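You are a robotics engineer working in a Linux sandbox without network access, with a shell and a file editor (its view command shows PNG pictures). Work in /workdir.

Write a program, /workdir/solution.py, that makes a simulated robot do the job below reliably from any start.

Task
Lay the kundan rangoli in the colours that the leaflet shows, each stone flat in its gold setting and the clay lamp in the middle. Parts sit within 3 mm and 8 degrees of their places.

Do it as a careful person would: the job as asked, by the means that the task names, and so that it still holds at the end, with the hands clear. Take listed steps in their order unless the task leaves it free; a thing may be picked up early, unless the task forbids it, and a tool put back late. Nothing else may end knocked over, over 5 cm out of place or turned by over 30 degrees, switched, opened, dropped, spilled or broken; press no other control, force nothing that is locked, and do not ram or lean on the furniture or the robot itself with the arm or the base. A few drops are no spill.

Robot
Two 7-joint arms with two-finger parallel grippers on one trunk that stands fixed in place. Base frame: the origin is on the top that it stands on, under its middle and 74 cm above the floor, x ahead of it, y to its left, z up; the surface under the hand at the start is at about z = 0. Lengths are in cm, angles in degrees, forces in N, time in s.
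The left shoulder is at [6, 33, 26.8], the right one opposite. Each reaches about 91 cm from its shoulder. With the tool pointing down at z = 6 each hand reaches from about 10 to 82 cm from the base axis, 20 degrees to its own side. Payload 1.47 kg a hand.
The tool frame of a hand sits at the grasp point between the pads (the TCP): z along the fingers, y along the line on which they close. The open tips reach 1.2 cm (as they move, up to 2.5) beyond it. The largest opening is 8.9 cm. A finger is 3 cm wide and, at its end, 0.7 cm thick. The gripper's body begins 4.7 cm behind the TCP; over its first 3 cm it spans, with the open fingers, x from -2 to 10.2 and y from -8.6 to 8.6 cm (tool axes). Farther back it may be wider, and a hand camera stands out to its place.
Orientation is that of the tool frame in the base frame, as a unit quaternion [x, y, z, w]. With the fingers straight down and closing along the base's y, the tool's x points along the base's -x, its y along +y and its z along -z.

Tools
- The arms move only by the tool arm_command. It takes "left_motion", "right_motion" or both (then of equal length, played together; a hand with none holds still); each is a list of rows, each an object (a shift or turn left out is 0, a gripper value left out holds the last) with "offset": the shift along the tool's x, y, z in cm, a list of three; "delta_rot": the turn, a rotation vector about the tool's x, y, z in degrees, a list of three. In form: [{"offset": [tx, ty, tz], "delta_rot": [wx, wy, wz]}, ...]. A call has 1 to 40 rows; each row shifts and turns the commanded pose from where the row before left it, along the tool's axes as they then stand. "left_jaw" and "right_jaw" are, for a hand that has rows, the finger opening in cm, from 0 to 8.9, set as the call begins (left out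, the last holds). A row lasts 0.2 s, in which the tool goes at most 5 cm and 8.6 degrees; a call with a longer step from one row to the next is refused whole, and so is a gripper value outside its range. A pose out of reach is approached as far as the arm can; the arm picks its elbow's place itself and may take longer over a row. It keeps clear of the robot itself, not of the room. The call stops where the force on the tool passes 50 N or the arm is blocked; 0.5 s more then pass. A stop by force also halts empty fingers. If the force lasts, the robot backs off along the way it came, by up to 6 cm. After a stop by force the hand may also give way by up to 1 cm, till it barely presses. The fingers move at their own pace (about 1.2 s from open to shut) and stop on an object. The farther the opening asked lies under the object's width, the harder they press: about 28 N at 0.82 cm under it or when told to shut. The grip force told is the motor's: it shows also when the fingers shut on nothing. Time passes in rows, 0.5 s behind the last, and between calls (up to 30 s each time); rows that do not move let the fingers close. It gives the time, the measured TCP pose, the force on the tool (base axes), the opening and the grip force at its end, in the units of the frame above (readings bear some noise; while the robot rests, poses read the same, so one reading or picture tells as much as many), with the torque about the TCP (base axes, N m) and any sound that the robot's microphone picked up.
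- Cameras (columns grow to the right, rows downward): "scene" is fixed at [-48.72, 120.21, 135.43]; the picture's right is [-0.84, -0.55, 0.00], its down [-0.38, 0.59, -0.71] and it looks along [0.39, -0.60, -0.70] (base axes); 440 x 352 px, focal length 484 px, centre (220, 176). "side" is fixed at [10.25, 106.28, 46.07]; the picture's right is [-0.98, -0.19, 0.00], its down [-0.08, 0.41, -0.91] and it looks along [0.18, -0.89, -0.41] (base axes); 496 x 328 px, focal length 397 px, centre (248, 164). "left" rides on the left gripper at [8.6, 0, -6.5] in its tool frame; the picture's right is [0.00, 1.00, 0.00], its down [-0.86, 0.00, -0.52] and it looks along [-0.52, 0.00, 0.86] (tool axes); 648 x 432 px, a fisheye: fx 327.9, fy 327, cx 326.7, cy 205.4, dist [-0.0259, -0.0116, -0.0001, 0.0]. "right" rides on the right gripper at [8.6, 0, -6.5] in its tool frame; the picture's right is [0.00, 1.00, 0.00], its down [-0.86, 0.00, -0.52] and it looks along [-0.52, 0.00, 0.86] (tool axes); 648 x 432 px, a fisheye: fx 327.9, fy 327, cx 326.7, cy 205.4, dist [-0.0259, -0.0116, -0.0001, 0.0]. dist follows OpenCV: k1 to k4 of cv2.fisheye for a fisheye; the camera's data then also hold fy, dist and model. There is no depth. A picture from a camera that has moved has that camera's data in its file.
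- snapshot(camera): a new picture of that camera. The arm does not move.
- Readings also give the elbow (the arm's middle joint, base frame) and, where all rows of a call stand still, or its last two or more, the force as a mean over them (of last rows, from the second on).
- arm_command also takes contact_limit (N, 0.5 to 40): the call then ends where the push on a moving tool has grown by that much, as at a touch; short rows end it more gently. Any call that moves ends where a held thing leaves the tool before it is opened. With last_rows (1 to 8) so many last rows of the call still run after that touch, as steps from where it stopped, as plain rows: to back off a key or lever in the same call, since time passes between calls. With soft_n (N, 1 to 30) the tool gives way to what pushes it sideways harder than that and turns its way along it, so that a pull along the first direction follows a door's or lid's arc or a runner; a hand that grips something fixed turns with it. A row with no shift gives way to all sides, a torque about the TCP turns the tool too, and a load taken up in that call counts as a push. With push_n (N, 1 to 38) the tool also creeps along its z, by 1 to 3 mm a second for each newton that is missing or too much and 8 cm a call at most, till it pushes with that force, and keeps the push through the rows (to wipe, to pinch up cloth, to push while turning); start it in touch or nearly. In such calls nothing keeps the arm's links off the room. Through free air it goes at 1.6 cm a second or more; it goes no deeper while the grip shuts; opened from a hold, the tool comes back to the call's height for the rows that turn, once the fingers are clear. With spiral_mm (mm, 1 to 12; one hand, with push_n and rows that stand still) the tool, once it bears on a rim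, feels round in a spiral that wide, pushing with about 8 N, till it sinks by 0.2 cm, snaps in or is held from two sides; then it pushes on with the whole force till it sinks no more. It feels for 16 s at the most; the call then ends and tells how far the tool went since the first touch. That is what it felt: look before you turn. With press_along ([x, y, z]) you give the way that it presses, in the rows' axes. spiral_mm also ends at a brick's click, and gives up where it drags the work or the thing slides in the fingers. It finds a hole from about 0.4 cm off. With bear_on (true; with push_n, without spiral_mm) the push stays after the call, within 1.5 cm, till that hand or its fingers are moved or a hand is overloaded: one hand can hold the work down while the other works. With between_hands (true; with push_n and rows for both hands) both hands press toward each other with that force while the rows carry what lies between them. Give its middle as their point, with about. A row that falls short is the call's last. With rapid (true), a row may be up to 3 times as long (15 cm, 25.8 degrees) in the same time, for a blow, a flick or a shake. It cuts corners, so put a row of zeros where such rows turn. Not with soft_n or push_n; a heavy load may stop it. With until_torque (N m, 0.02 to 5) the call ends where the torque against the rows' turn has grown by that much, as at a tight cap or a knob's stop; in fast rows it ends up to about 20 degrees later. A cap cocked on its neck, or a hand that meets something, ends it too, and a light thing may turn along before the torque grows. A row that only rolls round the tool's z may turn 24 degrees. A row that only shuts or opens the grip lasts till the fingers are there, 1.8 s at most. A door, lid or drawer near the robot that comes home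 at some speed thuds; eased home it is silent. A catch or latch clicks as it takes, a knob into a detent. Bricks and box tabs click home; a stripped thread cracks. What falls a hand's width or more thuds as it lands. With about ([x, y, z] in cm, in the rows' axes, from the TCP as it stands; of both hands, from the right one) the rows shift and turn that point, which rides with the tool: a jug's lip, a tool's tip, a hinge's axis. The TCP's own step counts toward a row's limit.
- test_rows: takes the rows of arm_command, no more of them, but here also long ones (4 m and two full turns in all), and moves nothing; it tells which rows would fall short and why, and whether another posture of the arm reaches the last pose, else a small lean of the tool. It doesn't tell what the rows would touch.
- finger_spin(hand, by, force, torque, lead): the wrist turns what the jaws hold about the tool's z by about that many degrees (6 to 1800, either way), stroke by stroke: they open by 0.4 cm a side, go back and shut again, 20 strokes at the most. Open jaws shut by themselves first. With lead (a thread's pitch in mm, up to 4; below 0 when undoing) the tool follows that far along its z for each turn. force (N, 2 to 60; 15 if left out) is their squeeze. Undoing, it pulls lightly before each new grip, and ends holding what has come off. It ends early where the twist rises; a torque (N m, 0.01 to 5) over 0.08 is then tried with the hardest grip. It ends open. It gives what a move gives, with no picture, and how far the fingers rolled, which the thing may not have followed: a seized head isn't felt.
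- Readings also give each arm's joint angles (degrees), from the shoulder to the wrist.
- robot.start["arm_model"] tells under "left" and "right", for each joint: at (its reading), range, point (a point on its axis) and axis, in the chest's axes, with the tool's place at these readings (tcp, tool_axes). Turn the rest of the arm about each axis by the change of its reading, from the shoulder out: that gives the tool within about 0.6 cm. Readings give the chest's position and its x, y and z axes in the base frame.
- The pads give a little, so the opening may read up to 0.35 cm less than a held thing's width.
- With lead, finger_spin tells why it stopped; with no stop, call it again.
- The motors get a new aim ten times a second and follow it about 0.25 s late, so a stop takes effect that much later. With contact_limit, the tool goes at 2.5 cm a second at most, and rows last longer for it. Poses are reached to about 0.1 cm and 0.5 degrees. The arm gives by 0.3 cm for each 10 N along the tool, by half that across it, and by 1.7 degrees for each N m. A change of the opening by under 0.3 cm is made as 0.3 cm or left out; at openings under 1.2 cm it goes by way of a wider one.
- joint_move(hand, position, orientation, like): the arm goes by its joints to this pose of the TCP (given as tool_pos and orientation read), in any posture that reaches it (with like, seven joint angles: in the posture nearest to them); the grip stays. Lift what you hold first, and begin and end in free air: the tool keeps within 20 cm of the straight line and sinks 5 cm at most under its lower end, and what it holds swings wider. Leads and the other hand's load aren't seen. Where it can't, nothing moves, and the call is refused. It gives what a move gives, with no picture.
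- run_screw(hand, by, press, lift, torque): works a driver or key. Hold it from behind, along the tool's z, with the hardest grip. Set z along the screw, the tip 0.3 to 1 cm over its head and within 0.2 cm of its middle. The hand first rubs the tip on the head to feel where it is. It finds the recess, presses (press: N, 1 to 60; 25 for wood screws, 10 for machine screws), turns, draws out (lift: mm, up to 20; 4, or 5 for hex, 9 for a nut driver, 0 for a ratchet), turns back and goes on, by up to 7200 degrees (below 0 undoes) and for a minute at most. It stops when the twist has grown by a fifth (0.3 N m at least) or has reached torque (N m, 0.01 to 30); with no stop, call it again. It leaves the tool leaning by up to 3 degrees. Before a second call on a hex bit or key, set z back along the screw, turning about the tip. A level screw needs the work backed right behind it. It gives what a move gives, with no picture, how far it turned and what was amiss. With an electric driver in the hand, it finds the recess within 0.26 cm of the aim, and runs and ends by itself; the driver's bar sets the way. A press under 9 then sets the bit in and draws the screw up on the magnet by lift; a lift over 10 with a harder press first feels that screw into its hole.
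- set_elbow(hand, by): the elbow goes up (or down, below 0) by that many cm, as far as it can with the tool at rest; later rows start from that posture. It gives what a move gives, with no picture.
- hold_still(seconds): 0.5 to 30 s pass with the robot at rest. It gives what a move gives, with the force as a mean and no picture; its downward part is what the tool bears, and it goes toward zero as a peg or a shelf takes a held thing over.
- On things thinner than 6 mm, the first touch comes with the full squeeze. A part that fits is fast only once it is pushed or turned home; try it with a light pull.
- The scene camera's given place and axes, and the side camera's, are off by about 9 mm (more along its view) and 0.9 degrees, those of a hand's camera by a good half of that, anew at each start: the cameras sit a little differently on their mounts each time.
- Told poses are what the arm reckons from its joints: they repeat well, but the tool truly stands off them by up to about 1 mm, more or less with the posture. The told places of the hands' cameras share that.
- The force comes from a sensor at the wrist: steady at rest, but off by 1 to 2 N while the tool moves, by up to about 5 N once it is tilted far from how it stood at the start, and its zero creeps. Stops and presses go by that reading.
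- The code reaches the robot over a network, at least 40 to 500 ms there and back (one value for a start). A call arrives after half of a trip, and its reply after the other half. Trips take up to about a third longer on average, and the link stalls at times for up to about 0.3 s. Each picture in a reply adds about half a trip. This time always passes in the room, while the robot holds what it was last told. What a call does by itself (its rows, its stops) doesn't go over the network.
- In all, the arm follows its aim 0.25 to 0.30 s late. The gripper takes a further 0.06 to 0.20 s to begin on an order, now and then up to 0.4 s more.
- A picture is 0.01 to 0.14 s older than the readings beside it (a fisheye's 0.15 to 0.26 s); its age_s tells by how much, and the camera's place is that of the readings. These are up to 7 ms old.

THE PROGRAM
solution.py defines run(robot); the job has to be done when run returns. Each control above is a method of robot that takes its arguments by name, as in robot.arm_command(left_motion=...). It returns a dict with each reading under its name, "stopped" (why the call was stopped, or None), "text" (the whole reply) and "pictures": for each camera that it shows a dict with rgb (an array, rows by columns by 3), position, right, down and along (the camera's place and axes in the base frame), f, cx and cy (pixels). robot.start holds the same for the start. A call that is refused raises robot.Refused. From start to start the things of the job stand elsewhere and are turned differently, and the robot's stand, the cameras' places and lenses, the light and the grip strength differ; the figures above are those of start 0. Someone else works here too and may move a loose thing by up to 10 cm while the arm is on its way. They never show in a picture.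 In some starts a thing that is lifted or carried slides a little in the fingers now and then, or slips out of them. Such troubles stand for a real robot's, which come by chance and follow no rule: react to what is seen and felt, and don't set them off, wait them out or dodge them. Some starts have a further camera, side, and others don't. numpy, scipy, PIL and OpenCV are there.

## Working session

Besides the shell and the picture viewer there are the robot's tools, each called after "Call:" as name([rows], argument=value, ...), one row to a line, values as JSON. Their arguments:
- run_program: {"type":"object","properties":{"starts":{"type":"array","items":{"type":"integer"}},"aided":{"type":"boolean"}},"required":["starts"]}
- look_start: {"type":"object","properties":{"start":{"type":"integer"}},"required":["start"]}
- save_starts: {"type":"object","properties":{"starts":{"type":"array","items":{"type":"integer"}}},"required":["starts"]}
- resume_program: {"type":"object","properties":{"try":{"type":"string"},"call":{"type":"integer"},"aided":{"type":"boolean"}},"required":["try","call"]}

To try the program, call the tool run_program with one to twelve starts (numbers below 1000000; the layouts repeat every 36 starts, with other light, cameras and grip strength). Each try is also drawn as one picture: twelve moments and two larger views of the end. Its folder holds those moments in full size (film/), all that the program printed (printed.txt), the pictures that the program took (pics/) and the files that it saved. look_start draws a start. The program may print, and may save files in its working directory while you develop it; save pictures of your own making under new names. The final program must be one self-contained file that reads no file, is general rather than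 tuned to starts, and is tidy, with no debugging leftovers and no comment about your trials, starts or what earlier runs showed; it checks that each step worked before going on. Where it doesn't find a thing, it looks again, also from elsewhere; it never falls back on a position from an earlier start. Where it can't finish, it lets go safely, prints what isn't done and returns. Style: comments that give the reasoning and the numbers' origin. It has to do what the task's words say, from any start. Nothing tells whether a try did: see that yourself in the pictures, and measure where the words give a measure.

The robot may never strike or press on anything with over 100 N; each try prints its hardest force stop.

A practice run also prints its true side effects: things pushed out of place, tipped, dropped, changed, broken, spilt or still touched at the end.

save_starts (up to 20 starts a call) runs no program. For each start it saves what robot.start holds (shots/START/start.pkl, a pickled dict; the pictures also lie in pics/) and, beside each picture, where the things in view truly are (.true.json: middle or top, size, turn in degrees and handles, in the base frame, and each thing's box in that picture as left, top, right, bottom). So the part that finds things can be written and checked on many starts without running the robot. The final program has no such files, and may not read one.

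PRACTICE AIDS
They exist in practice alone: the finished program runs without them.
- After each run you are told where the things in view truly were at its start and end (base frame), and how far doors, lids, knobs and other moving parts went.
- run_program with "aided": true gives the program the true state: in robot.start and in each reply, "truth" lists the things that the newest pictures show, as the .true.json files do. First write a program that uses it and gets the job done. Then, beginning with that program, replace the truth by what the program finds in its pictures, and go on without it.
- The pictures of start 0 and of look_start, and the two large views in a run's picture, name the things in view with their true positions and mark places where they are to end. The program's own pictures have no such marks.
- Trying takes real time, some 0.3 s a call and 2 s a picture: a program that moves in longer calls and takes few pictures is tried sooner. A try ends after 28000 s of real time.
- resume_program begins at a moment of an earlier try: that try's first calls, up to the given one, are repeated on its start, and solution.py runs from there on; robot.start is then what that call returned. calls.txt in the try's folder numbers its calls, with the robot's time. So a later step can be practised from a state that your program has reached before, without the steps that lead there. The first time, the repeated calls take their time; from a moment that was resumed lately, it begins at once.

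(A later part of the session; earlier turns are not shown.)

```bash
cd /workdir && cat src/p4_parts.py
```

```text
# ---------------------------------------------------------------------------------------------
# The parts, and their poses from their outlines. A part's frame has its origin in the middle of
# its underside, x along its length and z up.
# ---------------------------------------------------------------------------------------------
# A way to grip a shape: the line of closing, the width there, a grid over the patch that both
# pads meet, and whether that lies on parallel walls.
Grip = namedtuple("Grip", "across width patch square")


class Shape:
    def __init__(self, name, outline, tiers, period, grips, sides):
        """tiers: (height, scale of the outline); period: the turn that maps it onto itself;
        grips: (direction, x of the patch's middle, half its length); sides: directions of the
        walls that it can lie on, within one period."""
        self.name, self.period = name, period
        self.corners = np.array([(s * x, s * y, z) for z, s in tiers for x, y in outline])
        self.middle = np.array([0, 0, tiers[-1][0] / 2])
        self.radius = np.linalg.norm(self.corners[:, :2], axis=1).max()
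        self.turns = turn("z", np.arange(0, 360, period))
        self.faces = np.vstack([-UP, UP, turn("z", sides)[:, :, 0]])  # underside, crown, walls
        self.grips = []
        for direction, x, half in grips:
            across, along, _ = turn("z", direction).T
            patch = [[x, 0, z] + a * along for a in np.linspace(-half, half, 5)
                     for z in np.linspace(tiers[1][0], tiers[2][0], 9)]
            self.grips.append(Grip(across, np.ptp(self.corners @ across), np.array(patch), half > 0))
        hull = ConvexHull(self.corners)
        self.planes = np.unique(hull.equations.round(3), axis=0)
        # Points all over it, to tell how near it comes to an edge such as the mat's.
        shares = np.array([(i, j, 3 - i - j) for i in range(4) for j in range(4 - i)]) / 3
        skin = (shares @ self.corners[hull.simplices]).reshape(-1, 3)
        self.skin = skin[np.unique((skin / 0.3).round(), axis=0, return_index=True)[1]]


def regular(n, radius):
    return radius * turn("z", np.arange(n) * 360 / n)[:, :2, 0]


# Sizes as measured with the calibrated hand cameras: upright walls under a crown of two steps.
STONE = ((0, 0.88), (0.14, 1), (1.5, 1), (1.8, 0.78), (2.0, 0.48))
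DROP_SIDE = [(1.53, 1.06), (0.06, 1.65), (-1.35, 1.65), (-2.45, 0.95)]
DROP = Shape("drop", [(2.75, 0), *DROP_SIDE, (-2.75, 0), *[(x, -y) for x, y in DROP_SIDE[::-1]]],
             STONE, 360, [(90, -0.64, 0.7), (0, 0, 0)], [90, -90, 68, -68])
DIAMOND = Shape("diamond", [(2.3, 0), (0, 1.5), (-2.3, 0), (0, -1.5)],
                STONE, 180, [(56.9, 0, 0.8), (123.1, 0, 0.8)], [56.9, 123.1])
OCTAGON = Shape("octagon", regular(8, 1.35), STONE, 45, [(22.5 + 45 * k, 0, 0.5) for k in range(4)], [22.5])
LAMP = Shape("lamp", regular(36, 1.0), ((0, 2.08), (1.6, 2.57), (2.3, 2.6)),
             10, [(20 * k, 0, 0.5) for k in range(9)], [0])
SHAPE_OF = {"clay": LAMP, "red": DROP, "green": DROP, "orange": DIAMOND, "blue": DIAMOND,
            "pink": OCTAGON, "yellow": OCTAGON}


def centre_of(shape, pose):
    return pose[..., :3, :3] @ shape.middle + pose[..., :3, 3]


def moved(shape, pose, x):
    """The pose after a shift and a turn about the part's middle, both along the base's axes."""
    about = frame(p=centre_of(shape, pose))
    return about @ twist(x) @ inverse(about) @ pose


def facing(direction):
    """Two unit vectors square to a direction, as rows."""
    a = unit(np.cross(direction, np.eye(3)[np.argmin(np.abs(direction))]))
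    return np.array([a, np.cross(unit(direction), a)])


def blob_planes(view, tint, near):
    """Normals of 32 planes through the camera that touch the coloured patch nearest to a point."""
    half, n = SHAPE_OF[tint].radius + 3, 161
    axes, steps = facing(near - view.eye), np.linspace(-half, half, n)
    P = near + steps[None, :, None] * axes[0] + steps[:, None, None] * axes[1]
    pixels = view.project(P)
    colours = cv2.GaussianBlur(view.sample(pixels), (0, 0), 1)
    mask = cv2.morphologyEx(patches(colours, tint).astype(np.uint8), cv2.MORPH_OPEN, np.ones((3, 3)))
    count, labels = cv2.connectedComponents(mask)
    nearness = np.exp(-((P - near) ** 2).sum(-1) / 6) * (2 * half / n) ** 2
    areas = np.bincount(labels.ravel(), nearness.ravel())[1:]
    if count < 2 or areas.max() < 0.5:
        return None
    patch = labels == 1 + areas.argmax()
    if not view.holds(pixels[patch]).all():
        return None
    outward = regular(32, 1.0) @ axes
    touching = P[patch][(P[patch] @ outward.T).argmax(0)]
    return unit(np.cross(np.cross(touching - view.eye, outward), touching - view.eye))


@cache
def attitudes(shape):
    """All the ways that a part can lie, about 12 degrees apart."""
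    found = []
    for tilt in range(0, 181, 12):
        for toward in np.linspace(0, 360, 1 + int(30 * np.sin(np.radians(tilt))), endpoint=False):
            lean = turn("z", toward) @ turn("y", tilt) @ turn("z", -toward)
            found.append(lean @ turn("z", np.arange(0, shape.period, 11.25)))
    return np.concatenate(found)


def rough_poses(shape, seen, R, count):
    """Unlike poses, out of the attitudes R, that fit the touching planes seen from two or more
    eyes; the best first. With the attitude given, each plane is linear in the part's place."""
    normals = np.vstack([planes for _, planes in seen])
    offsets = np.concatenate([planes @ eye for eye, planes in seen])
    wanted = offsets - ((normals @ R).astype(np.float32) @ shape.corners.T.astype(np.float32)).max(-1)
    places = wanted @ np.linalg.pinv(normals).T
    misfit = np.abs(places @ normals.T - wanted).mean(1)
    poses = []
    for i in np.argsort(misfit)[:400]:
        if len(poses) < count and all(angle_of(R[i].T @ pose[:3, :3] @ shape.turns).min() > 30 for pose in poses):
            poses.append(frame(R[i], places[i]))
    return poses


def outline_of(view, shape, pose, floor):
    """Points on the part's outline (in its frame), their pixels and the outward normals there.
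    Points lower than floor are left out."""
    rays = carry(pose, shape.corners) - view.eye
    sight = unit(rays.mean(0))
    flat = rays @ facing(sight).T / (rays @ sight)[:, None]
    ring = cv2.convexHull(flat.astype(np.float32), returnPoints=False).ravel()
    points, along = [], []
    for i, j in zip(ring, np.roll(ring, -1)):
        a, b = shape.corners[i], shape.corners[j]
        if shape is LAMP and abs(a[2] - b[2]) > 1:
            continue  # the lamp's waist lies inside its hull
        n = int(np.linalg.norm(flat[i] - flat[j]) * view.focal[0] / 3 + 0.5)  # one per 3 px
        points += [a + (b - a) * (k + 0.5) / n for k in range(n)]
        along += [unit(b - a)] * n
    points, along = np.reshape(points, (-1, 3)), np.reshape(along, (-1, 3))
    pixels = view.project(carry(pose, points))
    normals = unit(view.project(carry(pose, points + 0.01 * along)) - pixels)[:, ::-1] * [1, -1]
    normals *= np.sign(((pixels - view.project(centre_of(shape, pose))) * normals).sum(1))[:, None]
    inside = view.holds(pixels, 8) & (carry(pose, points)[:, 2] > floor)
    return points[inside], pixels[inside], normals[inside]


def edge_offsets(view, tint, pixels, normals, reach):
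    """How far out (px) along each normal the part ends, and from 0 to 1 how clearly."""
    t = np.arange(-reach - 4, reach + 4.1, 0.5)
    sideways = normals[:, None, ::-1] * [1, -1]
    line = pixels[:, None] + t[:, None] * normals[:, None]
    colours = sum(view.sample(line + k * sideways) for k in (-1, 0, 1)) / 3
    rows, middle = np.arange(len(pixels)), np.arange(8, len(t) - 8)
    nearness = 1 - 0.3 * (t[middle] / reach) ** 2

    def both_sides(values, n):
        total = np.cumsum(values, 1)
        return (total[:, middle - 1] - total[:, middle - 1 - n]) / n, (total[:, middle + n] - total[:, middle]) / n
    within, beyond = both_sides(likeness(colours, tint), 6)
    best = ((within - beyond) * nearness).argmax(1)
    # Colours mix linearly across a blurred edge. Measured square to the ground's own colour, the
    # mix is blind to shadows, and its integral is the edge's place to a fraction of a pixel.
    window = colours[rows[:, None], middle[best][:, None] + np.arange(-8, 9)]
    inner, ground = window[:, 2:5].mean(1), unit(window[:, 13:].mean(1) + 8)
    contrast = inner - (inner * ground).sum(1, keepdims=True) * ground
    share = (window[:, 4:13] * contrast[:, None]).sum(-1) / ((contrast ** 2).sum(1, keepdims=True) + 1e-6)
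    offsets = t[middle[best]] - 2.25 + 0.5 * np.clip(share, 0, 1).sum(1)
    clear = np.clip(2.5 * (within - beyond)[rows, best] - 0.6, 0, 1) * np.clip(np.linalg.norm(contrast, axis=1) / 12, 0, 1)
    # The stones are glossy: seen at a slant, a wall mirrors the ground and has no tint left.
    # There any step in colour will do that has nothing of the tint beyond it.
    jump = np.linalg.norm(np.subtract(*both_sides(np.sqrt(colours + 10), 3)), axis=-1)
    peak = jump >= cv2.dilate(jump, np.ones((1, 5)))
    peak[:, [0, -1]] = False
    plain = peak * np.clip(jump / 0.5 - 0.3, 0, 1) * np.clip(2 - 2.5 * beyond, 0, 1)
    best = (plain * nearness).argmax(1)
    untinted = 0.6 * plain[rows, best] > clear
    return np.where(untinted, t[middle[best]], offsets), np.where(untinted, 0.6 * plain[rows, best], clear)


def fit_outline(views, tint, pose, prior, reaches, floor):
    """Refines a pose on the part's edges in the views; prior(pose) adds residuals. Returns the
    pose and the share of the outline that has an edge within a pixel."""
    shape = SHAPE_OF[tint]
    # The arm stands up to 1 mm off its told pose, so each of several views may shift by itself.
    slack = [0.05 * view.focal[0] / np.linalg.norm(pose[:3, 3] - view.eye) * (len(views) > 1) for view in views]
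    shifts = np.zeros((len(views), 2))
    for reach in reaches:
        edges, clear = [], []
        for k, view in enumerate(views):
            points, pixels, normals = outline_of(view, shape, pose, floor)
            if len(points):
                pixels = pixels + slack[k] * shifts[k]
                offsets, clearness = edge_offsets(view, tint, pixels, normals, reach)
                edges.append((k, points, normals, (pixels * normals).sum(1) + offsets))
                clear.append(clearness)
        if not edges:
            return pose, 0.0
        clear = np.concatenate(clear)

        def misses(T, by):
            return np.concatenate([((views[k].project(carry(T, points)) + slack[k] * by[k]) * normals).sum(1) - found
                                   for k, points, normals, found in edges])

        def residuals(x):
            T = moved(shape, pose, x)
            steady = x[:6] / [2, 2, 2, 20, 20, 20]  # holds what the views leave open
            return misses(T, x[6:].reshape(-1, 2)) * clear, np.concatenate([steady, x[6:], prior(T)])
        x = solve(residuals, np.concatenate([np.zeros(6), shifts.ravel()]), 3, soft=reach / 4)
        pose, shifts = moved(shape, pose, x), x[6:].reshape(-1, 2)
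    return pose, float(np.mean((clear > 0.2) * np.exp(-misses(pose, shifts) ** 2)))


# On the plate, the rims hide a part's foot, and its lowest walls mirror their gold.
PLATE_FLOOR = PLATE_TOP + RIM_HEIGHT + 0.25


def fit_lying(views, tint, pose, face, room, props, reaches):
    """fit_outline for a part that touches the ground, the rims or one of the props (other parts).
    With a face, it lies level on that one."""
    shape = SHAPE_OF[tint]

    def prior(T):
        P = carry(T, shape.skin if face is None else shape.corners)
        over = min([room.to_ground(P).min(), *(prop.distance(P).min() for prop in props)])
        gap = max(over, 0) + min(room.to_ground(P, rims=0).min(), 0)
        return [gap / 0.08, *([] if face is None else T[:2, :3] @ shape.faces[face] / 0.005)]
    floor = PLATE_FLOOR if room.level_at(centre_of(shape, pose)) == PLATE_TOP else -np.inf
    pose, score = fit_outline(views, tint, pose, prior, reaches, floor)
    # From above, the crown hardly shows in the outline, but a stone on its crown stands 4 mm
    # higher than an upright one. So a fit is scored by its gap to the ground, too.
    return pose, score * np.exp(-(prior(pose)[0] / 3) ** 2)


def lying_pose(views, tint, near, room, props):
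    """Pose of a part that lies near a point, the face it lies level on (or None), and a score."""
    shape = SHAPE_OF[tint]
    seen = [(view.eye, blob_planes(view, tint, near)) for view in views]
    seen = [(eye, planes) for eye, planes in seen if planes is not None]
    if len(seen) < 2:
        return None, None, 0.0
    tries = [(pose, None) for pose in rough_poses(shape, seen, attitudes(shape), 4)]
    for face, normal in enumerate(shape.faces):
        level = np.vstack([facing(-normal), -normal])
        tries += [(pose, face) for pose in rough_poses(shape, seen, turn("z", np.arange(0, 360, 5)) @ level, 1)]
    found = []
    for pose, face in tries:
        pose, score = fit_lying(views, tint, pose, face, room, props, (7, 4, 2.5))
        # It can lean only on something, and a lean too small to tell is taken for none.
        around = centre_of(shape, pose) + np.pad(regular(12, shape.radius), ((0, 0), (0, 1)))
        even = not props and {room.level_at(p) for p in around} in ({0}, {MAT_TOP})
        doubtful = face is None and (even or tilt_of(pose) < 8)
        found.append((score + 0.04 * (face == 0) - 0.25 * doubtful, pose, face, score))
    return max(found, key=lambda entry: entry[0])[1:]


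def sightings(view, room):
    """(tint, place, range) of the parts that a view shows on the table."""
    pixels = np.stack(np.meshgrid(*[np.arange(n, dtype=float) for n in view.size]), -1)
    ranges = cv2.resize(np.linalg.norm(view.on_level(pixels[::4, ::4], 2.0) - view.eye, axis=-1), view.size)
    usable = view.holds(pixels, 2) & (ranges < min(56, 2.2 * (view.eye[2] - 2)))
    colours = cv2.GaussianBlur(view.colours, (0, 0), 0.8)
    found = []
    for tint, shape in SHAPE_OF.items():
        # Highlights are holes in a patch; rims, dots and the plate's red edge are too thin for a part.
        mask = (patches(colours, tint) & usable).astype(np.uint8)
        outlines = cv2.findContours(mask, cv2.RETR_CCOMP, cv2.CHAIN_APPROX_SIMPLE)[0]
        for outline in outlines:
            x, y = outline[0, 0]
            if cv2.contourArea(outline) * (ranges[y, x] / view.focal[0]) ** 2 < 1.5:
                cv2.drawContours(mask, [outline], -1, 1, -1)
        depth = cv2.distanceTransform(np.pad(mask, 1), cv2.DIST_L2, 5)[1:-1, 1:-1] * ranges / view.focal[0]
        core = depth > (1.85 if shape is LAMP else 0.7)
        count, _, _, middles = cv2.connectedComponentsWithStats(core.astype(np.uint8))
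        for pixel in middles[1:count]:
            place = view.on_level(pixel, room.level_at(view.on_level(pixel, 1.5)) + shape.middle[2])
            distance = np.linalg.norm(place - view.eye)
            whole = view.holds(pixel, shape.radius * view.focal[0] / distance)
            of_lamp = any(t == "clay" and np.linalg.norm(p - place) < 3.3 for t, p, _ in found)
            if whole and room.on_table(place) and room.in_sight(view.eye, place, 0.6) and not of_lamp:
                found.append((tint, place, distance))
    return found
```

```bash
cd /workdir && grep -c . runs/011_start29/log.txt; grep -E "SETBACK|== " runs/011_start29/log.txt | cut -c1-170
```

```text
790
[  44   83] == handle clay lamp [ 18.35 -29.43   1.15] setbacks 0 seen 4 True
[  54  109]   !! SETBACK the clay lamp is not where it was measured (fit 0.57)
[  55  111] == handle clay lamp [ 18.44 -28.65   2.  ] setbacks 1 seen 6 True
[  64  137]   !! SETBACK the clay lamp is not where it was measured (fit 0.57)
[  65  139] == handle clay lamp [ 18.4  -28.67   1.98] setbacks 2 seen 7 True
[  74  167]   !! SETBACK the clay lamp is not where it was measured (fit 0.57)
[  75  169] == handle clay lamp [ 18.42 -28.66   1.99] setbacks 3 seen 8 True
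[  90  214] == handle clay lamp [ 38.19 -25.02   2.35] setbacks 3 seen 9 True
[ 108  251] == handle red drop [ 28.08 -26.83   1.9 ] setbacks 0 seen 17 True
[ 126  283] == handle red drop [ 40.54 -50.32   1.  ] setbacks 0 seen 4 True
[ 143  317] == handle green drop [14.88  9.49  1.  ] setbacks 0 seen 6 True
[ 151  328]   !! SETBACK the green drop is not where it was measured (fit 0.50)
[ 151  328] == handle green drop [14.65 38.56  1.  ] setbacks 0 seen 4 True
[ 162  346]   !! SETBACK the fingers did not get down to the green drop (fit 0.77)
[ 163  348] == handle red drop [39.55 33.34  1.9 ] setbacks 0 seen 5 True
[ 181  382] == handle green drop [42.46 44.66  1.  ] setbacks 0 seen 4 True
[ 190  399]   !! SETBACK the green drop is not in the fingers (fit 0.61)
[ 194  402] == handle green drop [42.13 46.27  1.  ] setbacks 0 seen 2 True
[ 200  410]   !! SETBACK the green drop is not where it was measured (fit 0.52)
[ 200  410] == handle green drop [42.13 46.81  0.99] setbacks 1 seen 5 True
[ 209  428]   !! SETBACK the green drop is not in the fingers (fit 0.70)
[ 213  432] == handle green drop [45.28 46.59  1.  ] setbacks 0 seen 2 True
[ 226  464] == handle green drop [37.67 24.94  1.87] setbacks 0 seen 5 True
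[ 239  493] == handle green drop [37.64 24.83  1.93] setbacks 0 seen 8 True
[ 252  521] == handle green drop [37.74 24.8   1.92] setbacks 0 seen 11 True
[ 265  550] == handle green drop [37.71 24.91  1.91] setbacks 0 seen 14 True
[ 278  578] == handle green drop [37.7  24.94  1.89] setbacks 0 seen 17 True
[ 291  606] == handle green drop [35.79 20.91  1.92] setbacks 0 seen 20 True
[ 304  635] == handle green drop [35.72 21.02  1.89] setbacks 0 seen 23 True
[ 317  664] == handle green drop [37.72 18.7   1.91] setbacks 0 seen 26 True
[ 326  680]   !! SETBACK the green drop is not in the fingers (fit 0.82)
[ 330  683] == handle green drop [37.71 18.87  1.9 ] setbacks 0 seen 2 True
[ 343  712] == handle green drop [37.89 18.57  1.92] setbacks 0 seen 5 True
[ 356  743] == handle green drop [37.98 18.58  1.96] setbacks 0 seen 8 True
[ 369  772] == handle green drop [38.23 18.58  1.95] setbacks 0 seen 11 True
[ 375  780]   !! SETBACK the green drop is no longer where it was (fit 0.28)
[ 375  780] == handle green drop [36.8  20.34  1.9 ] setbacks 1 seen 14 True
[ 390  808] == handle green drop [38.25 18.59  3.42] setbacks 1 seen 17 True
[ 396  816]   !! SETBACK the green drop is no longer where it was (fit 0.27)
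[ 396  816] == handle green drop [14.63  9.75  0.99] setbacks 1 seen 21 True
[ 402  824]   !! SETBACK the green drop is not where it was measured (fit 0.48)
[ 402  824] == handle green drop [14.99 38.66  1.03] setbacks 1 seen 17 True
[ 415  848]   !! SETBACK the fingers did not get down to the green drop (fit 0.79)
[ 415  848] == handle green drop [14.91 38.6   0.99] setbacks 2 seen 20 True
[ 426  864]   !! SETBACK the fingers did not get down to the green drop (fit 0.79)
[ 427  866] == handle green drop [36.72 20.68  1.9 ] setbacks 2 seen 23 True
[ 434  877]   !! SETBACK the green drop is no longer where it was (fit 0.26)
[ 434  877] == handle green drop [14.63  9.74  0.98] setbacks 2 seen 25 True
[ 451  907] == handle green drop [36.65 20.62  1.9 ] setbacks 3 seen 28 True
[ 457  915]   !! SETBACK the green drop is no longer where it was (fit 0.27)
[ 457  915] == handle green drop [14.99 38.62  1.03] setbacks 3 seen 23 True
[ 469  937]   !! SETBACK the fingers did not get down to the green drop (fit 0.78)
[ 470  938] == handle green drop [14.94 38.61  0.99] setbacks 4 seen 26 True
[ 480  953]   !! SETBACK the fingers did not get down to the green drop (fit 0.83)
[ 481  955] == handle green drop [36.72 20.65  1.9 ] setbacks 4 seen 33 True
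[ 488  966]   !! SETBACK the green drop is no longer where it was (fit 0.27)
[ 488  966] == handle green drop [36.7  20.64  1.9 ] setbacks 5 seen 36 True
[ 494  975]   !! SETBACK the green drop is no longer where it was (fit 0.19)
[ 494  975] == handle green drop [14.96 38.63  0.99] setbacks 5 seen 29 True
[ 506  997]   !! SETBACK the fingers did not get down to the green drop (fit 0.81)
[ 507  998] == handle green drop [14.97 38.62  1.03] setbacks 6 seen 32 True
[ 518 1014]   !! SETBACK the fingers did not get down to the green drop (fit 0.80)
[ 519 1016] == handle green drop [38.09 19.02  1.9 ] setbacks 0 seen 2 True
[ 533 1048] == handle green drop [38.21 18.7   1.96] setbacks 0 seen 5 True
[ 539 1056]   !! SETBACK the green drop is no longer where it was (fit 0.29)
[ 539 1056] == handle green drop [36.8  20.42  1.9 ] setbacks 1 seen 8 True
[ 554 1086] == handle green drop [38.2  18.54  1.95] setbacks 1 seen 11 True
[ 560 1094]   !! SETBACK the green drop is no longer where it was (fit 0.28)
[ 560 1094] == handle green drop [36.77 20.22  1.9 ] setbacks 2 seen 14 True
[ 573 1123] == handle green drop [38.23 18.64  1.95] setbacks 2 seen 16 True
[ 586 1152] == handle green drop [38.21 18.61  1.92] setbacks 2 seen 19 True
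[ 592 1160]   !! SETBACK the green drop is not where it was measured (fit 0.51)
[ 592 1160] == handle green drop [38.21 18.58  1.92] setbacks 3 seen 23 True
[ 598 1170]   !! SETBACK the green drop is not where it was measured (fit 0.54)
[ 598 1170] == handle green drop [38.22 18.59  1.9 ] setbacks 4 seen 26 True
[ 604 1179]   !! SETBACK the green drop is not where it was measured (fit 0.51)
[ 604 1179] == handle green drop [38.21 18.56  1.91] setbacks 5 seen 29 True
[ 617 1212] == handle blue diamond [47.33 21.47  1.9 ] setbacks 0 seen 82 True
[ 634 1242] == handle orange diamond [49.99 36.23  1.9 ] setbacks 0 seen 61 True
[ 655 1282] == handle orange diamond [ 31.71 -33.45   1.9 ] setbacks 0 seen 18 True
[ 674 1319] == handle blue diamond [ 49.16 -36.26   1.9 ] setbacks 0 seen 12 True
[ 691 1350] == handle blue diamond [ 25.18 -38.65   1.9 ] setbacks 0 seen 21 True
[ 708 1380] == handle orange diamond [ 42.36 -38.21   1.88] setbacks 0 seen 20 True
[ 718 1400]   !! SETBACK the arm did not arrive: stopped (right hand): the held thing left the tool; the commanded pose is now the measured one (fit 0.86)
[ 718 1400]   !! SETBACK the orange diamond is not in the fingers (fit 0.86)
[ 722 1404] == handle orange diamond [ 42.45 -38.27   1.9 ] setbacks 0 seen 2 True
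[ 739 1434] == handle yellow octagon [ 45.03 -30.21   1.9 ] setbacks 0 seen 27 True
[ 756 1468] == handle pink octagon [ 14.28 -44.04   1.  ] setbacks 0 seen 9 True
[ 769 1505] == handle pink octagon [ 24.08 -39.14   1.93] setbacks 0 seen 12 True
[ 780 1533]   !! SETBACK the arm did not arrive: stopped (right hand): the held thing left the tool; the commanded pose is now the measured one (fit 0.80)
[ 780 1533]   !! SETBACK the pink octagon is not in the fingers (fit 0.80)
[ 784 1538] == handle pink octagon [ 37.66 -45.88   1.  ] setbacks 0 seen 2 True
[ 797 1570] == handle pink octagon [ 40.14 -39.11   2.03] setbacks 0 seen 5 True
[ 810 1607] == handle pink octagon [ 46.01 -35.18   2.24] setbacks 0 seen 7 True
[ 824 1642] == handle pink octagon [ 40.04 -27.     2.29] setbacks 0 seen 9 True
[ 839 1669]   !! SETBACK the pink octagon has moved in the fingers (fit 0.41)
[ 844 1684] == handle yellow octagon [ 15.47 -48.81   1.05] setbacks 0 seen 16 True
[ 866 1726] == handle yellow octagon [25.12 24.6   1.9 ] setbacks 0 seen 83 True
[ 885 1766] == handle pink octagon [44.99 33.04  1.95] setbacks 0 seen 122 True
```

```bash
cd /workdir && sed -n 1,190p runs/011_start29/log.txt | grep -v "  part " | cut -c1-210
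```

```text
[   4    6]     joint_move left at [27.79 -2.55 14.84] w 8.88 F [-0.7, -0.6, -0.2]   OFF 10 [  43.    3.   13.   94.   12.   91. -126.] [ 56.  -4.   8. 137. -20.  48. -82.] [ 46.  -5.  18. 137. -18.  47. -83.]
[   8   16]     joint_move left at [30.61 -0.04  8.65] w 8.88 F [0.3, -1.2, -0.1]   OFF 12 [ 53.   6.   1. 130.  -0.  44. 134.] [ 59.  -2.  -6. 151.   3.  20. -10.] [ 47.  -2.   6. 150.   5.  20. -11.]
[  13   19] calibrated left [ 0.12  0.12 -0.05 -0.28  0.09  0.47  0.    0.4   0.02 -0.  ] [1.17 1.01 0.82] plate [34.5  -3.05  1.86] yaw -0.14
[  36   64] calibrated right [ 0.19 -0.22  0.61 -0.27  0.36  0.69  0.    0.26  0.16 -0.  ] [1.18 1.01 0.81] plate [34.46 -2.98  1.86] yaw 0.05
[  44   83] room [ 19.03  50.93 -44.07  37.93] -72.8 74.2 [52.53 -4.02] crgrgrgobobobypypyp
[  44   83]   parts 21 bbbbcggggoooppprrryyy
[  44   83] == handle clay lamp [ 18.35 -29.43   1.15] setbacks 0 seen 4 True
[  49   93]   lying clay [46, 49] [ 18.45 -28.66   2.02] tilt 26.0 yaw 2.1 face None score 0.75 props 0 cpu 0.4 
[  49   93]   grasp right ASIDE tool [ 18.43 -28.15   3.92] tilt 27 open 6.3 cost 26 q [ 31. -32.   9. 167.  -4.  72.  14.] cpu 6.1
[  52  104]   refit 52 [ 18.44 -28.65   2.  ] tilt 25.6 yaw 1.6 score 0.77 
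[  53  109]     arm_command right at [ 18.47 -28.26   3.83] w 6.28 F [-0.6, -0.5, 0.6]   
[  54  109]   !! SETBACK the clay lamp is not where it was measured (fit 0.57)
[  55  111] == handle clay lamp [ 18.44 -28.65   2.  ] setbacks 1 seen 6 True
[  60  123]   lying clay [58, 60] [ 18.4  -28.67   2.  ] tilt 24.8 yaw 2.1 face None score 0.78 props 0 cpu 0.3 
[  60  123]   grasp right ASIDE tool [ 19.25 -27.7    3.86] tilt 27 open 6.3 cost 35 q [ 33. -30.   7. 165.  -5.  71.  14.] cpu 5.2
[  62  132]   refit 62 [ 18.4  -28.67   1.98] tilt 24.9 yaw 4.9 score 0.82 
[  63  137]     arm_command right at [ 19.08 -27.77   3.83] w 6.28 F [-1.1, -0.3, 0.3]   
[  64  137]   !! SETBACK the clay lamp is not where it was measured (fit 0.57)
[  65  139] == handle clay lamp [ 18.4  -28.67   1.98] setbacks 2 seen 7 True
[  70  151]   lying clay [68, 70] [ 18.41 -28.65   1.99] tilt 25.1 yaw 1.2 face None score 0.82 props 0 cpu 0.4 
[  70  151]   grasp right ASIDE tool [ 18.43 -28.02   3.83] tilt 33 open 6.3 cost 38 q [ 32. -25.  11. 163.  -6.  73.  -2.] cpu 6.5
[  72  162]   refit 72 [ 18.42 -28.66   1.99] tilt 25.4 yaw 1.4 score 0.86 
[  73  167]     arm_command right at [ 18.48 -27.99   3.79] w 6.28 F [-0.6, -0.3, 0.2]   
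[  74  167]   !! SETBACK the clay lamp is not where it was measured (fit 0.57)
[  75  169] == handle clay lamp [ 18.42 -28.66   1.99] setbacks 3 seen 8 True
[  81  182]   lying clay [78, 81] [ 18.4  -28.68   1.98] tilt 25.1 yaw 1.5 face None score 0.83 props 0 cpu 0.4 
[  81  182]   grasp right ASIDE tool [ 18.68 -27.97   4.1 ] tilt 34 open 6.3 cost 37 q [ 31. -20.   7. 159.  -5.  75.  14.] cpu 5.6
[  83  192]   refit 83 [ 18.4  -28.69   1.95] tilt 24.3 yaw 3.0 score 0.79 
[  84  196]     arm_command right at [ 18.77 -27.92   4.02] w 6.28 F [-0.2, -0.9, 0.3]   
[  85  196]   refit 85 [ 18.41 -28.67   2.03] tilt 25.4 yaw 6.4 score 0.65 
[  86  201]     arm_command right at [ 20.5  -24.81  11.45] w 5.08 F [-0.6, -0.9, -0.3]   
[  86  201]   put aside
[  88  203]   set down [ 38.06 -25.05   2.55] tilt 14.9 yaw -0.9 tool [ 38.85 -24.6    4.56] tilt 40
[  89  210]     arm_command right at [ 38.97 -24.57   4.37] w 5.08 F [-0.7, -1.5, 0.8] STOP:in row 29 (right hand): the force on the tool changed by as mu  
[  90  214]     arm_command right at [ 40.67 -23.52   9.68] w 7.08 F [-0.5, -0.9, 0.5]   
[  90  214] == handle clay lamp [ 38.19 -25.02   2.35] setbacks 3 seen 9 True
[  94  218]   lying clay [92, 94] [ 38.26 -25.02   2.11] tilt 0.1 yaw -89.4 face 0 score 0.87 props 0 cpu 0.4 
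[  94  218]   grasp right straight tool [ 38.26 -25.03   4.44] tilt 0 open 6.3 cost 0 q [  16.  -13.   -3.  155.   -1.   38. -146.] cpu 4.4
[  96  229]   refit 96 [ 38.27 -25.02   2.13] tilt 0.1 yaw -88.9 score 0.94 
[  97  233]     arm_command right at [ 38.31 -24.94   4.38] w 6.28 F [-0.3, -0.1, 0.3]   
[  98  233]   refit 98 [ 38.28 -25.01   2.13] tilt 0.2 yaw -88.2 score 0.89 
[  99  237]     arm_command right at [ 38.25 -24.95  10.82] w 5.12 F [-0.1, 0.1, -0.6]   
[ 101  241]     joint_move right at [34.46 -2.9  10.82] w 5.12 F [-0.4, 0.2, 0.0]   OFF 11 [  -7.  -12.   37.  144.    2.   47. -137.] [ -35.    2.   81.  138.   -2.   42. -122.] [ -24.    1.   70.  138.   -1. 
[ 102  241]   held 102 d [-0.02  0.02  0.  ] pitch -0.1 score 0.72 
[ 102  241]   plate 102 [-0.01 -0.01  0.01]
[ 103  244]     arm_command right at [34.6  -3.06  6.15] w 5.12 F [0.1, -0.2, -0.3]   
[ 104  244]   held 104 d [0.   0.02 0.  ] pitch -0.4 score 0.63 
[ 104  244]   plate 104 [0.01 0.08 0.09]
[ 105  248]     arm_command right at [34.48 -2.9   5.34] w 5.12 F [-0.2, -0.4, 0.5] STOP:in row 16 (right hand): the force on the tool changed by as mu  
[ 106  248]   touch 106 height -0.01 xy [0. 0.] turn [ 0.18  0.13 -0.35]
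[ 106  248]   held 106 d [0.01 0.02 0.  ] pitch -0.9 score 0.65 
[ 107  251]     arm_command right at [34.49 -2.94  9.65] w 6.09 F [-0.1, 0.0, 0.0]   
[ 108  251]   plate 108 [-0.01  0.   -0.  ]
[ 108  251]   seated 108 clay lamp 0 off [0.02 0.05 0.  ] turn 0.1 score 0.67 
[ 108  251] == handle red drop [ 28.08 -26.83   1.9 ] setbacks 0 seen 17 True
[ 113  259]   lying red [111, 113] [ 26.85 -26.52   1.95] tilt 0.0 yaw -142.5 face 0 score 0.76 props 0 cpu 0.5 TRUE d=[-0.05 -0.02  0.05] yaw -142.0 tilt 0
[ 113  259]   grasp right straight tool [ 27.62 -25.93   4.15] tilt 8 open 4.4 cost 25 q [ 15. -31.   6. 167.   1.  52. -18.] cpu 0.2
[ 115  263]   refit 115 [ 26.87 -26.51   1.98] tilt 0.1 yaw -142.7 score 0.91 TRUE d=[-0.03 -0.01  0.08] yaw -142.0 tilt 0
[ 116  267]     arm_command right at [ 27.61 -25.91   4.08] w 4.41 F [-0.4, -0.4, -0.6]   
[ 117  267]   refit 117 [ 26.9  -26.49   1.99] tilt 0.1 yaw -142.6 score 0.84 TRUE d=[-0.    0.01  0.09] yaw -142.0 tilt 0
[ 118  271]     arm_command right at [ 28.   -25.63  10.55] w 3.32 F [-0.3, -0.2, -0.3]   
[ 120  273]   held 120 d [-0.    0.03  0.  ] pitch -0.9 score 0.73 TRUE d=[-0.06  0.07  0.09] yaw -90.0 tilt 0
[ 120  273]   plate 120 [0.01 0.02 0.03]
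[ 121  276]     arm_command right at [34.49 -9.06  5.88] w 3.32 F [0.1, 0.0, -0.4]   
[ 122  276]   held 122 d [0.   0.02 0.  ] pitch -0.8 score 0.67 TRUE d=[-0.04  0.12  0.18] yaw -90.0 tilt 0
[ 122  276]   plate 122 [0.   0.05 0.08]
[ 123  280]     arm_command right at [34.49 -8.94  4.99] w 3.32 F [-0.1, 0.3, 0.3] STOP:in row 15 (right hand): the force on the tool changed by as mu  
[ 124  280]   touch 124 height -0.02 xy [0.03 0.03] turn [-0.19  0.05 -0.34]
[ 124  280]   held 124 d [0.03 0.02 0.  ] pitch -2.0 score 0.71 TRUE d=[-0.02  0.04  0.11] yaw -89.0 tilt 0
[ 125  283]     arm_command right at [34.38 -8.65 10.07] w 4.33 F [0.0, -0.2, 0.2]   
[ 126  283]   plate 126 [0.05 0.02 0.03]
[ 126  283]   seated 126 red drop 270 off [-0.    0.11 -0.  ] turn 0.1 score 0.80 TRUE d=[-0.04 -0.03  0.06] yaw -89.0 tilt 0
[ 126  283] == handle red drop [ 40.54 -50.32   1.  ] setbacks 0 seen 4 True
[ 129  290]     joint_move right at [ 44.96 -52.02  15.5 ] w 4.33 F [0.0, -0.3, 0.0]   OFF 15 [ -7.  -4. -15. 145.  -2.  39. -42.] [-26.  -1.   0. 131.   0.  50.  54.] [-12.  -2. -14. 132.  -1.  50.  55.]
[ 130  290]   lying red [128, 130] [ 40.55 -49.85   0.99] tilt 0.1 yaw 92.7 face 0 score 0.77 props 0 cpu 0.6 TRUE d=[-0.05  0.05 -0.01] yaw 92.0 tilt 0
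[ 130  290]   grasp right straight tool [ 40.58 -50.48   3.01] tilt 0 open 4.4 cost 13 q [ -6.  -4. -21. 144.  -2.  39.  62.] cpu 0.2
[ 132  292]   refit 132 [ 40.56 -49.84   1.01] tilt 0.1 yaw 92.6 score 0.74 TRUE d=[-0.04  0.06  0.01] yaw 92.0 tilt 0
[ 133  297]     arm_command right at [ 40.59 -50.48   3.06] w 4.33 F [-0.1, 0.2, 0.6]   
[ 134  297]   refit 134 [ 40.56 -49.83   1.01] tilt 0.1 yaw 92.6 score 0.81 TRUE d=[-0.04  0.07  0.01] yaw 92.0 tilt 0
[ 135  301]     arm_command right at [ 40.56 -50.54  10.49] w 3.28 F [0.2, 0.0, -0.2]   
[ 137  306]   held 137 d [0.   0.03 0.  ] pitch 1.1 score 0.73 TRUE d=[-0.05 -0.01  0.06] yaw 29.0 tilt 0
[ 137  306]   plate 137 [ 0.01 -0.    0.04]
[ 138  309]     arm_command right at [39.95  0.18  5.76] w 3.28 F [-0.1, 0.1, -0.1]   
[ 139  309]   held 139 d [0.03 0.03 0.  ] pitch 0.7 score 0.65 TRUE d=[-0.03  0.07  0.07] yaw 30.0 tilt 0
[ 139  309]   plate 139 [-0.03  0.    0.06]
[ 140  313]     arm_command right at [39.96  0.2   4.88] w 3.28 F [0.1, 0.3, 0.4] STOP:in row 16 (right hand): the force on the tool changed by as mu  
[ 141  313]   touch 141 height -0.05 xy [-0.04 -0.01] turn [-0.01 -0.16 -0.16]
[ 141  313]   held 141 d [0.04 0.04 0.  ] pitch -0.3 score 0.60 TRUE d=[ 0.   -0.01  0.06] yaw 30.0 tilt 0
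[ 142  317]     arm_command right at [39.95  0.22 10.02] w 4.33 F [-0.3, 0.1, 0.0]   
[ 143  317]   plate 143 [-0.01 -0.   -0.01]
[ 143  317]   seated 143 red drop 30 off [-0.01 -0.01 -0.  ] turn 0.3 score 0.88 TRUE d=[-0.03 -0.    0.06] yaw 30.0 tilt 0
[ 143  317] == handle green drop [14.88  9.49  1.  ] setbacks 0 seen 6 True
[ 149  325]   lying green [147, 149] [14.63  9.75  0.99] tilt 0.0 yaw 154.4 face 0 score 0.83 props 0 cpu 0.6 TRUE d=[ 0.03  0.05 -0.01] yaw 155.0 tilt 0
[ 149  325]   grasp left straight tool [15.2   9.48  3.01] tilt 0 open 4.4 cost 13 q [  67.  -33.    2.  170.    1.   43. -138.] cpu 0.2
[ 151  328]   !! SETBACK the green drop is not where it was measured (fit 0.50)
[ 151  328] == handle green drop [14.65 38.56  1.  ] setbacks 0 seen 4 True
[ 157  339]   lying green [154, 157] [14.98 38.69  1.03] tilt 0.1 yaw 2.9 face 0 score 0.81 props 0 cpu 0.6 TRUE d=[-0.02  0.09  0.03] yaw 3.0 tilt 0
[ 157  339]   grasp left straight tool [15.07 38.69  3.4 ] tilt 16 open 4.4 cost 52 q [  58.  -28.  -63.  160.  151.  -55. -154.] cpu 0.2
[ 160  345]   refit 160 [14.99 38.66  1.03] tilt 0.1 yaw 2.8 score 0.77 TRUE d=[-0.01  0.06  0.03] yaw 3.0 tilt 0
[ 161  346]     arm_command left at [16.   38.68  9.27] w 4.37 F [0.2, 0.6, 0.5]  ['left hand out of reach, approached as far as the arm can: row 3 (row 3: the arm would meet'] 
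[ 162  346]   !! SETBACK the fingers did not get down to the green drop (fit 0.77)
[ 163  348] == handle red drop [39.55 33.34  1.9 ] setbacks 0 seen 5 True
[ 166  352]   gone blue diamond [37.95 28.75  1.9 ]
[ 168  355]   lying red [166, 168] [39.69 34.11  1.94] tilt 0.1 yaw 90.5 face 0 score 0.84 props 0 cpu 0.7 TRUE d=[-0.01  0.01  0.04] yaw 91.0 tilt 0
[ 168  355]   lying pink [166, 168] [44.99 33.04  1.95] tilt 0.0 yaw 51.5 face 0 score 0.77 props 0 cpu 0.3 
[ 168  355]   grasp left straight tool [39.69 33.47  3.95] tilt 0 open 4.4 cost 13 q [  0. -13.  -1. 154.  -0.  39. -90.] cpu 0.1
[ 170  359]   refit 170 [39.69 34.12  1.95] tilt 0.1 yaw 90.6 score 0.77 TRUE d=[-0.01  0.02  0.05] yaw 91.0 tilt 0
[ 171  364]     arm_command left at [39.7  33.46  3.95] w 4.37 F [0.2, 0.2, -0.3]   
[ 172  364]   refit 172 [39.69 34.12  1.95] tilt 0.0 yaw 90.5 score 0.83 TRUE d=[-0.01  0.02  0.05] yaw 91.0 tilt 0
[ 173  367]     arm_command left at [39.61 33.49 10.43] w 3.28 F [0.1, 0.4, -0.5]   
[ 175  371]   held 175 d [-0.    0.02  0.  ] pitch 0.5 score 0.80 TRUE d=[ 0.04 -0.03  0.07] yaw 150.0 tilt 0
[ 175  371]   plate 175 [ 0.04 -0.07  0.01]
[ 176  374]     arm_command left at [28.99  0.11  5.77] w 3.28 F [-0.4, 0.1, 0.0]   
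[ 177  374]   held 177 d [0.02 0.02 0.  ] pitch -0.1 score 0.69 TRUE d=[ 0.03 -0.02  0.16] yaw 150.0 tilt 0
[ 177  374]   plate 177 [ 0.06 -0.07  0.04]
[ 178  378]     arm_command left at [29.12  0.11  4.89] w 3.28 F [-0.1, 0.2, 0.4] STOP:in row 15 (left hand): the force on the tool changed by as muc  
[ 179  378]   touch 179 height -0.02 xy [ 0.01 -0.03] turn [-0.2   0.39  0.18]
[ 179  378]   held 179 d [-0.    0.03  0.  ] pitch 1.4 score 0.61 TRUE d=[ 0.05 -0.04  0.09] yaw 150.0 tilt 1
[ 180  382]     arm_command left at [29.13  0.08  9.95] w 4.33 F [-0.1, 0.4, 0.1]   
[ 181  382]   plate 181 [ 0.05 -0.09  0.01]
[ 181  382]   seated 181 red drop 150 off [ 0.05 -0.02 -0.  ] turn 0.5 score 0.90 TRUE d=[-0.07 -0.01  0.06] yaw 150.0 tilt 0
[ 181  382] == handle green drop [42.46 44.66  1.  ] setbacks 0 seen 4 True
[ 185  387]   lying green [183, 185] [42.45 46.37  0.98] tilt 0.0 yaw 89.6 face 0 score 0.69 props 0 cpu 0.7 TRUE d=[-0.05 -0.03 -0.02] yaw 89.0 tilt 0
[ 185  387]   grasp left straight tool [42.44 45.73  3.  ] tilt 0 open 4.4 cost 13 q [-23.  -4.   4. 145.   0.  39.  70.] cpu 0.2
[ 187  390]   refit 187 [42.45 46.33  0.98] tilt 0.0 yaw 89.5 score 0.53 TRUE d=[-0.05 -0.07 -0.02] yaw 89.0 tilt 0
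[ 188  394]     arm_command left at [42.41 45.71  3.05] w 4.33 F [0.0, 0.5, -0.2]   
[ 189  394]   refit 189 [42.47 46.34  0.99] tilt 0.1 yaw 89.0 score 0.61 TRUE d=[-0.03 -0.06 -0.01] yaw 89.0 tilt 0
[ 190  399]     arm_command left at [42.42 45.7  10.48] w 2.39 F [0.0, 0.3, -0.2] STOP:in row 14 (left hand): the held thing left the tool; the comma  
[ 190  399]   !! SETBACK the green drop is not in the fingers (fit 0.61)
[ 192  400]   new part green drop [42.13 46.27  1.  ] 26
[ 194  402] == handle green drop [42.13 46.27  1.  ] setbacks 0 seen 2 True
[ 198  407]   lying green [196, 198] [42.13 46.81  0.99] tilt 0.1 yaw 98.8 face 0 score 0.89 props 0 cpu 0.6 TRUE d=[ 0.03  0.01 -0.01] yaw 98.0 tilt 0
[ 198  407]   grasp left straight tool [42.23 46.17  3.01] tilt 0 open 4.4 cost 13 q [-31.  -4.  11. 145.   1.  39.  78.] cpu 0.2
[ 200  410]   !! SETBACK the green drop is not where it was measured (fit 0.52)
[ 200  410] == handle green drop [42.13 46.81  0.99] setbacks 1 seen 5 True
[ 204  416]   lying green [202, 204] [42.16 46.81  0.96] tilt 0.0 yaw 97.8 face 0 score 0.79 props 0 cpu 0.7 TRUE d=[ 0.06  0.01 -0.04] yaw 98.0 tilt 0
[ 204  416]   grasp left straight tool [42.25 46.17  2.98] tilt 0 open 4.4 cost 13 q [-17.  -4.  -3. 145.  -0.  39.  78.] cpu 0.2
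[ 206  419]   refit 206 [42.19 46.76  0.96] tilt 0.0 yaw 97.7 score 0.52 TRUE d=[ 0.09 -0.04 -0.04] yaw 98.0 tilt 0
[ 207  424]     arm_command left at [42.29 46.19  2.93] w 4.41 F [-0.1, 0.2, 0.0]   
[ 208  424]   refit 208 [42.17 46.79  0.98] tilt 0.1 yaw 98.1 score 0.70 TRUE d=[ 0.07 -0.01 -0.02] yaw 98.0 tilt 0
[ 209  428]     arm_command left at [42.23 46.17 10.4 ] w 2.39 F [-0.1, 0.2, -0.2] STOP:in row 14 (left hand): the held thing left the tool; the comma  
[ 209  428]   !! SETBACK the green drop is not in the fingers (fit 0.70)
[ 211  430]   new part green drop [45.28 46.59  1.  ] 25
[ 213  432] == handle green drop [45.28 46.59  1.  ] setbacks 0 seen 2 True
[ 217  437]   lying green [215, 217] [45.06 46.49  0.99] tilt 180.0 yaw -152.8 face 1 score 0.85 props 0 cpu 0.7 TRUE d=[-0.04 -0.11 -0.01] yaw -152.0 tilt 180
[ 217  437]   grasp left ASIDE tool [45.63 46.78  3.07] tilt 0 open 4.4 cost 254 q [ 19.   3. -38. 138.   3.  40.   6.] cpu 0.8
[ 219  442]   refit 219 [45.06 46.52  0.97] tilt 180.0 yaw -152.7 score 0.81 TRUE d=[-0.04 -0.08 -0.03] yaw -152.0 tilt 180
[ 220  447]     arm_command left at [45.66 46.93  3.05] w 4.41 F [0.1, 0.4, 0.0]   
[ 221  447]   refit 221 [45.08 46.53  0.97] tilt 179.7 yaw -152.7 score 0.66 TRUE d=[-0.02 -0.07 -0.03] yaw -152.0 tilt 180
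[ 222  451]     arm_command left at [45.69 46.9  10.55] w 3.28 F [-0.2, 0.3, -0.4]   
[ 222  451]   put aside
[ 224  454]   set down [37.66 24.93  1.9 ] tilt 179.8 yaw 180.0 tool [38.36 24.93  4.  ] tilt 0
[ 225  461]     arm_command left at [38.36 24.94  3.97] w 3.28 F [-0.1, 0.6, 0.3] STOP:in row 27 (left hand): the force on the tool changed by as muc  
[ 226  464]     arm_command left at [38.32 24.95  9.81] w 5.31 F [-0.1, 0.4, 0.2]   
[ 226  464] == handle green drop [37.67 24.94  1.87] setbacks 0 seen 5 True
[ 230  469]   lying green [228, 230] [37.69 24.93  1.9 ] tilt 179.9 yaw 179.7 face 1 score 0.91 props 0 cpu 0.7 TRUE d=[-0.01 -0.07  0.  ] yaw 180.0 tilt 180
[ 230  469]   grasp left ASIDE tool [38.33 24.93  3.98] tilt 0 open 4.4 cost 255 q [ 15. -14.  -1. 155.  -0.  39.  14.] cpu 0.8
[ 232  473]   refit 232 [37.69 24.93  1.91] tilt 179.9 yaw 179.6 score 0.88 TRUE d=[-0.01 -0.07  0.01] yaw 180.0 tilt 180
[ 233  478]     arm_command left at [38.42 24.93  3.93] w 4.41 F [-0.1, 0.4, 0.1]   
[ 234  478]   refit 234 [37.72 24.93  1.92] tilt 179.7 yaw 179.6 score 0.78 TRUE d=[ 0.02 -0.07  0.02] yaw 180.0 tilt 180
[ 235  482]     arm_command left at [38.37 24.99 10.44] w 3.32 F [0.1, 0.5, -0.5]   
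[ 235  482]   put aside
[ 237  483]   set down [37.66 24.93  1.9 ] tilt 179.8 yaw 180.0 tool [38.36 24.93  3.95] tilt 0
[ 238  490]     arm_command left at [38.34 24.83  3.98] w 3.32 F [-0.1, 0.3, 0.1] STOP:in row 26 (left hand): the force on the tool changed by as muc  
[ 239  493]     arm_command left at [38.33 24.88  9.82] w 5.31 F [-0.1, 0.1, -0.3]   
[ 239  493] == handle green drop [37.64 24.83  1.93] setbacks 0 seen 8 True
[ 243  497]   lying green [241, 243] [37.61 24.82  1.92] tilt 179.9 yaw -179.9 face 1 score 0.89 props 0 cpu 0.7 TRUE d=[0.01 0.02 0.02] yaw -180.0 tilt 180
[ 243  497]   grasp left ASIDE tool [38.25 24.82  4.  ] tilt 0 open 4.4 cost 255 q [ 13. -14.   1. 155.   0.  39.  14.] cpu 0.8
[ 245  502]   refit 245 [37.61 24.82  1.92] tilt 179.9 yaw -179.9 score 0.86 TRUE d=[0.01 0.02 0.02] yaw -180.0 tilt 180
```

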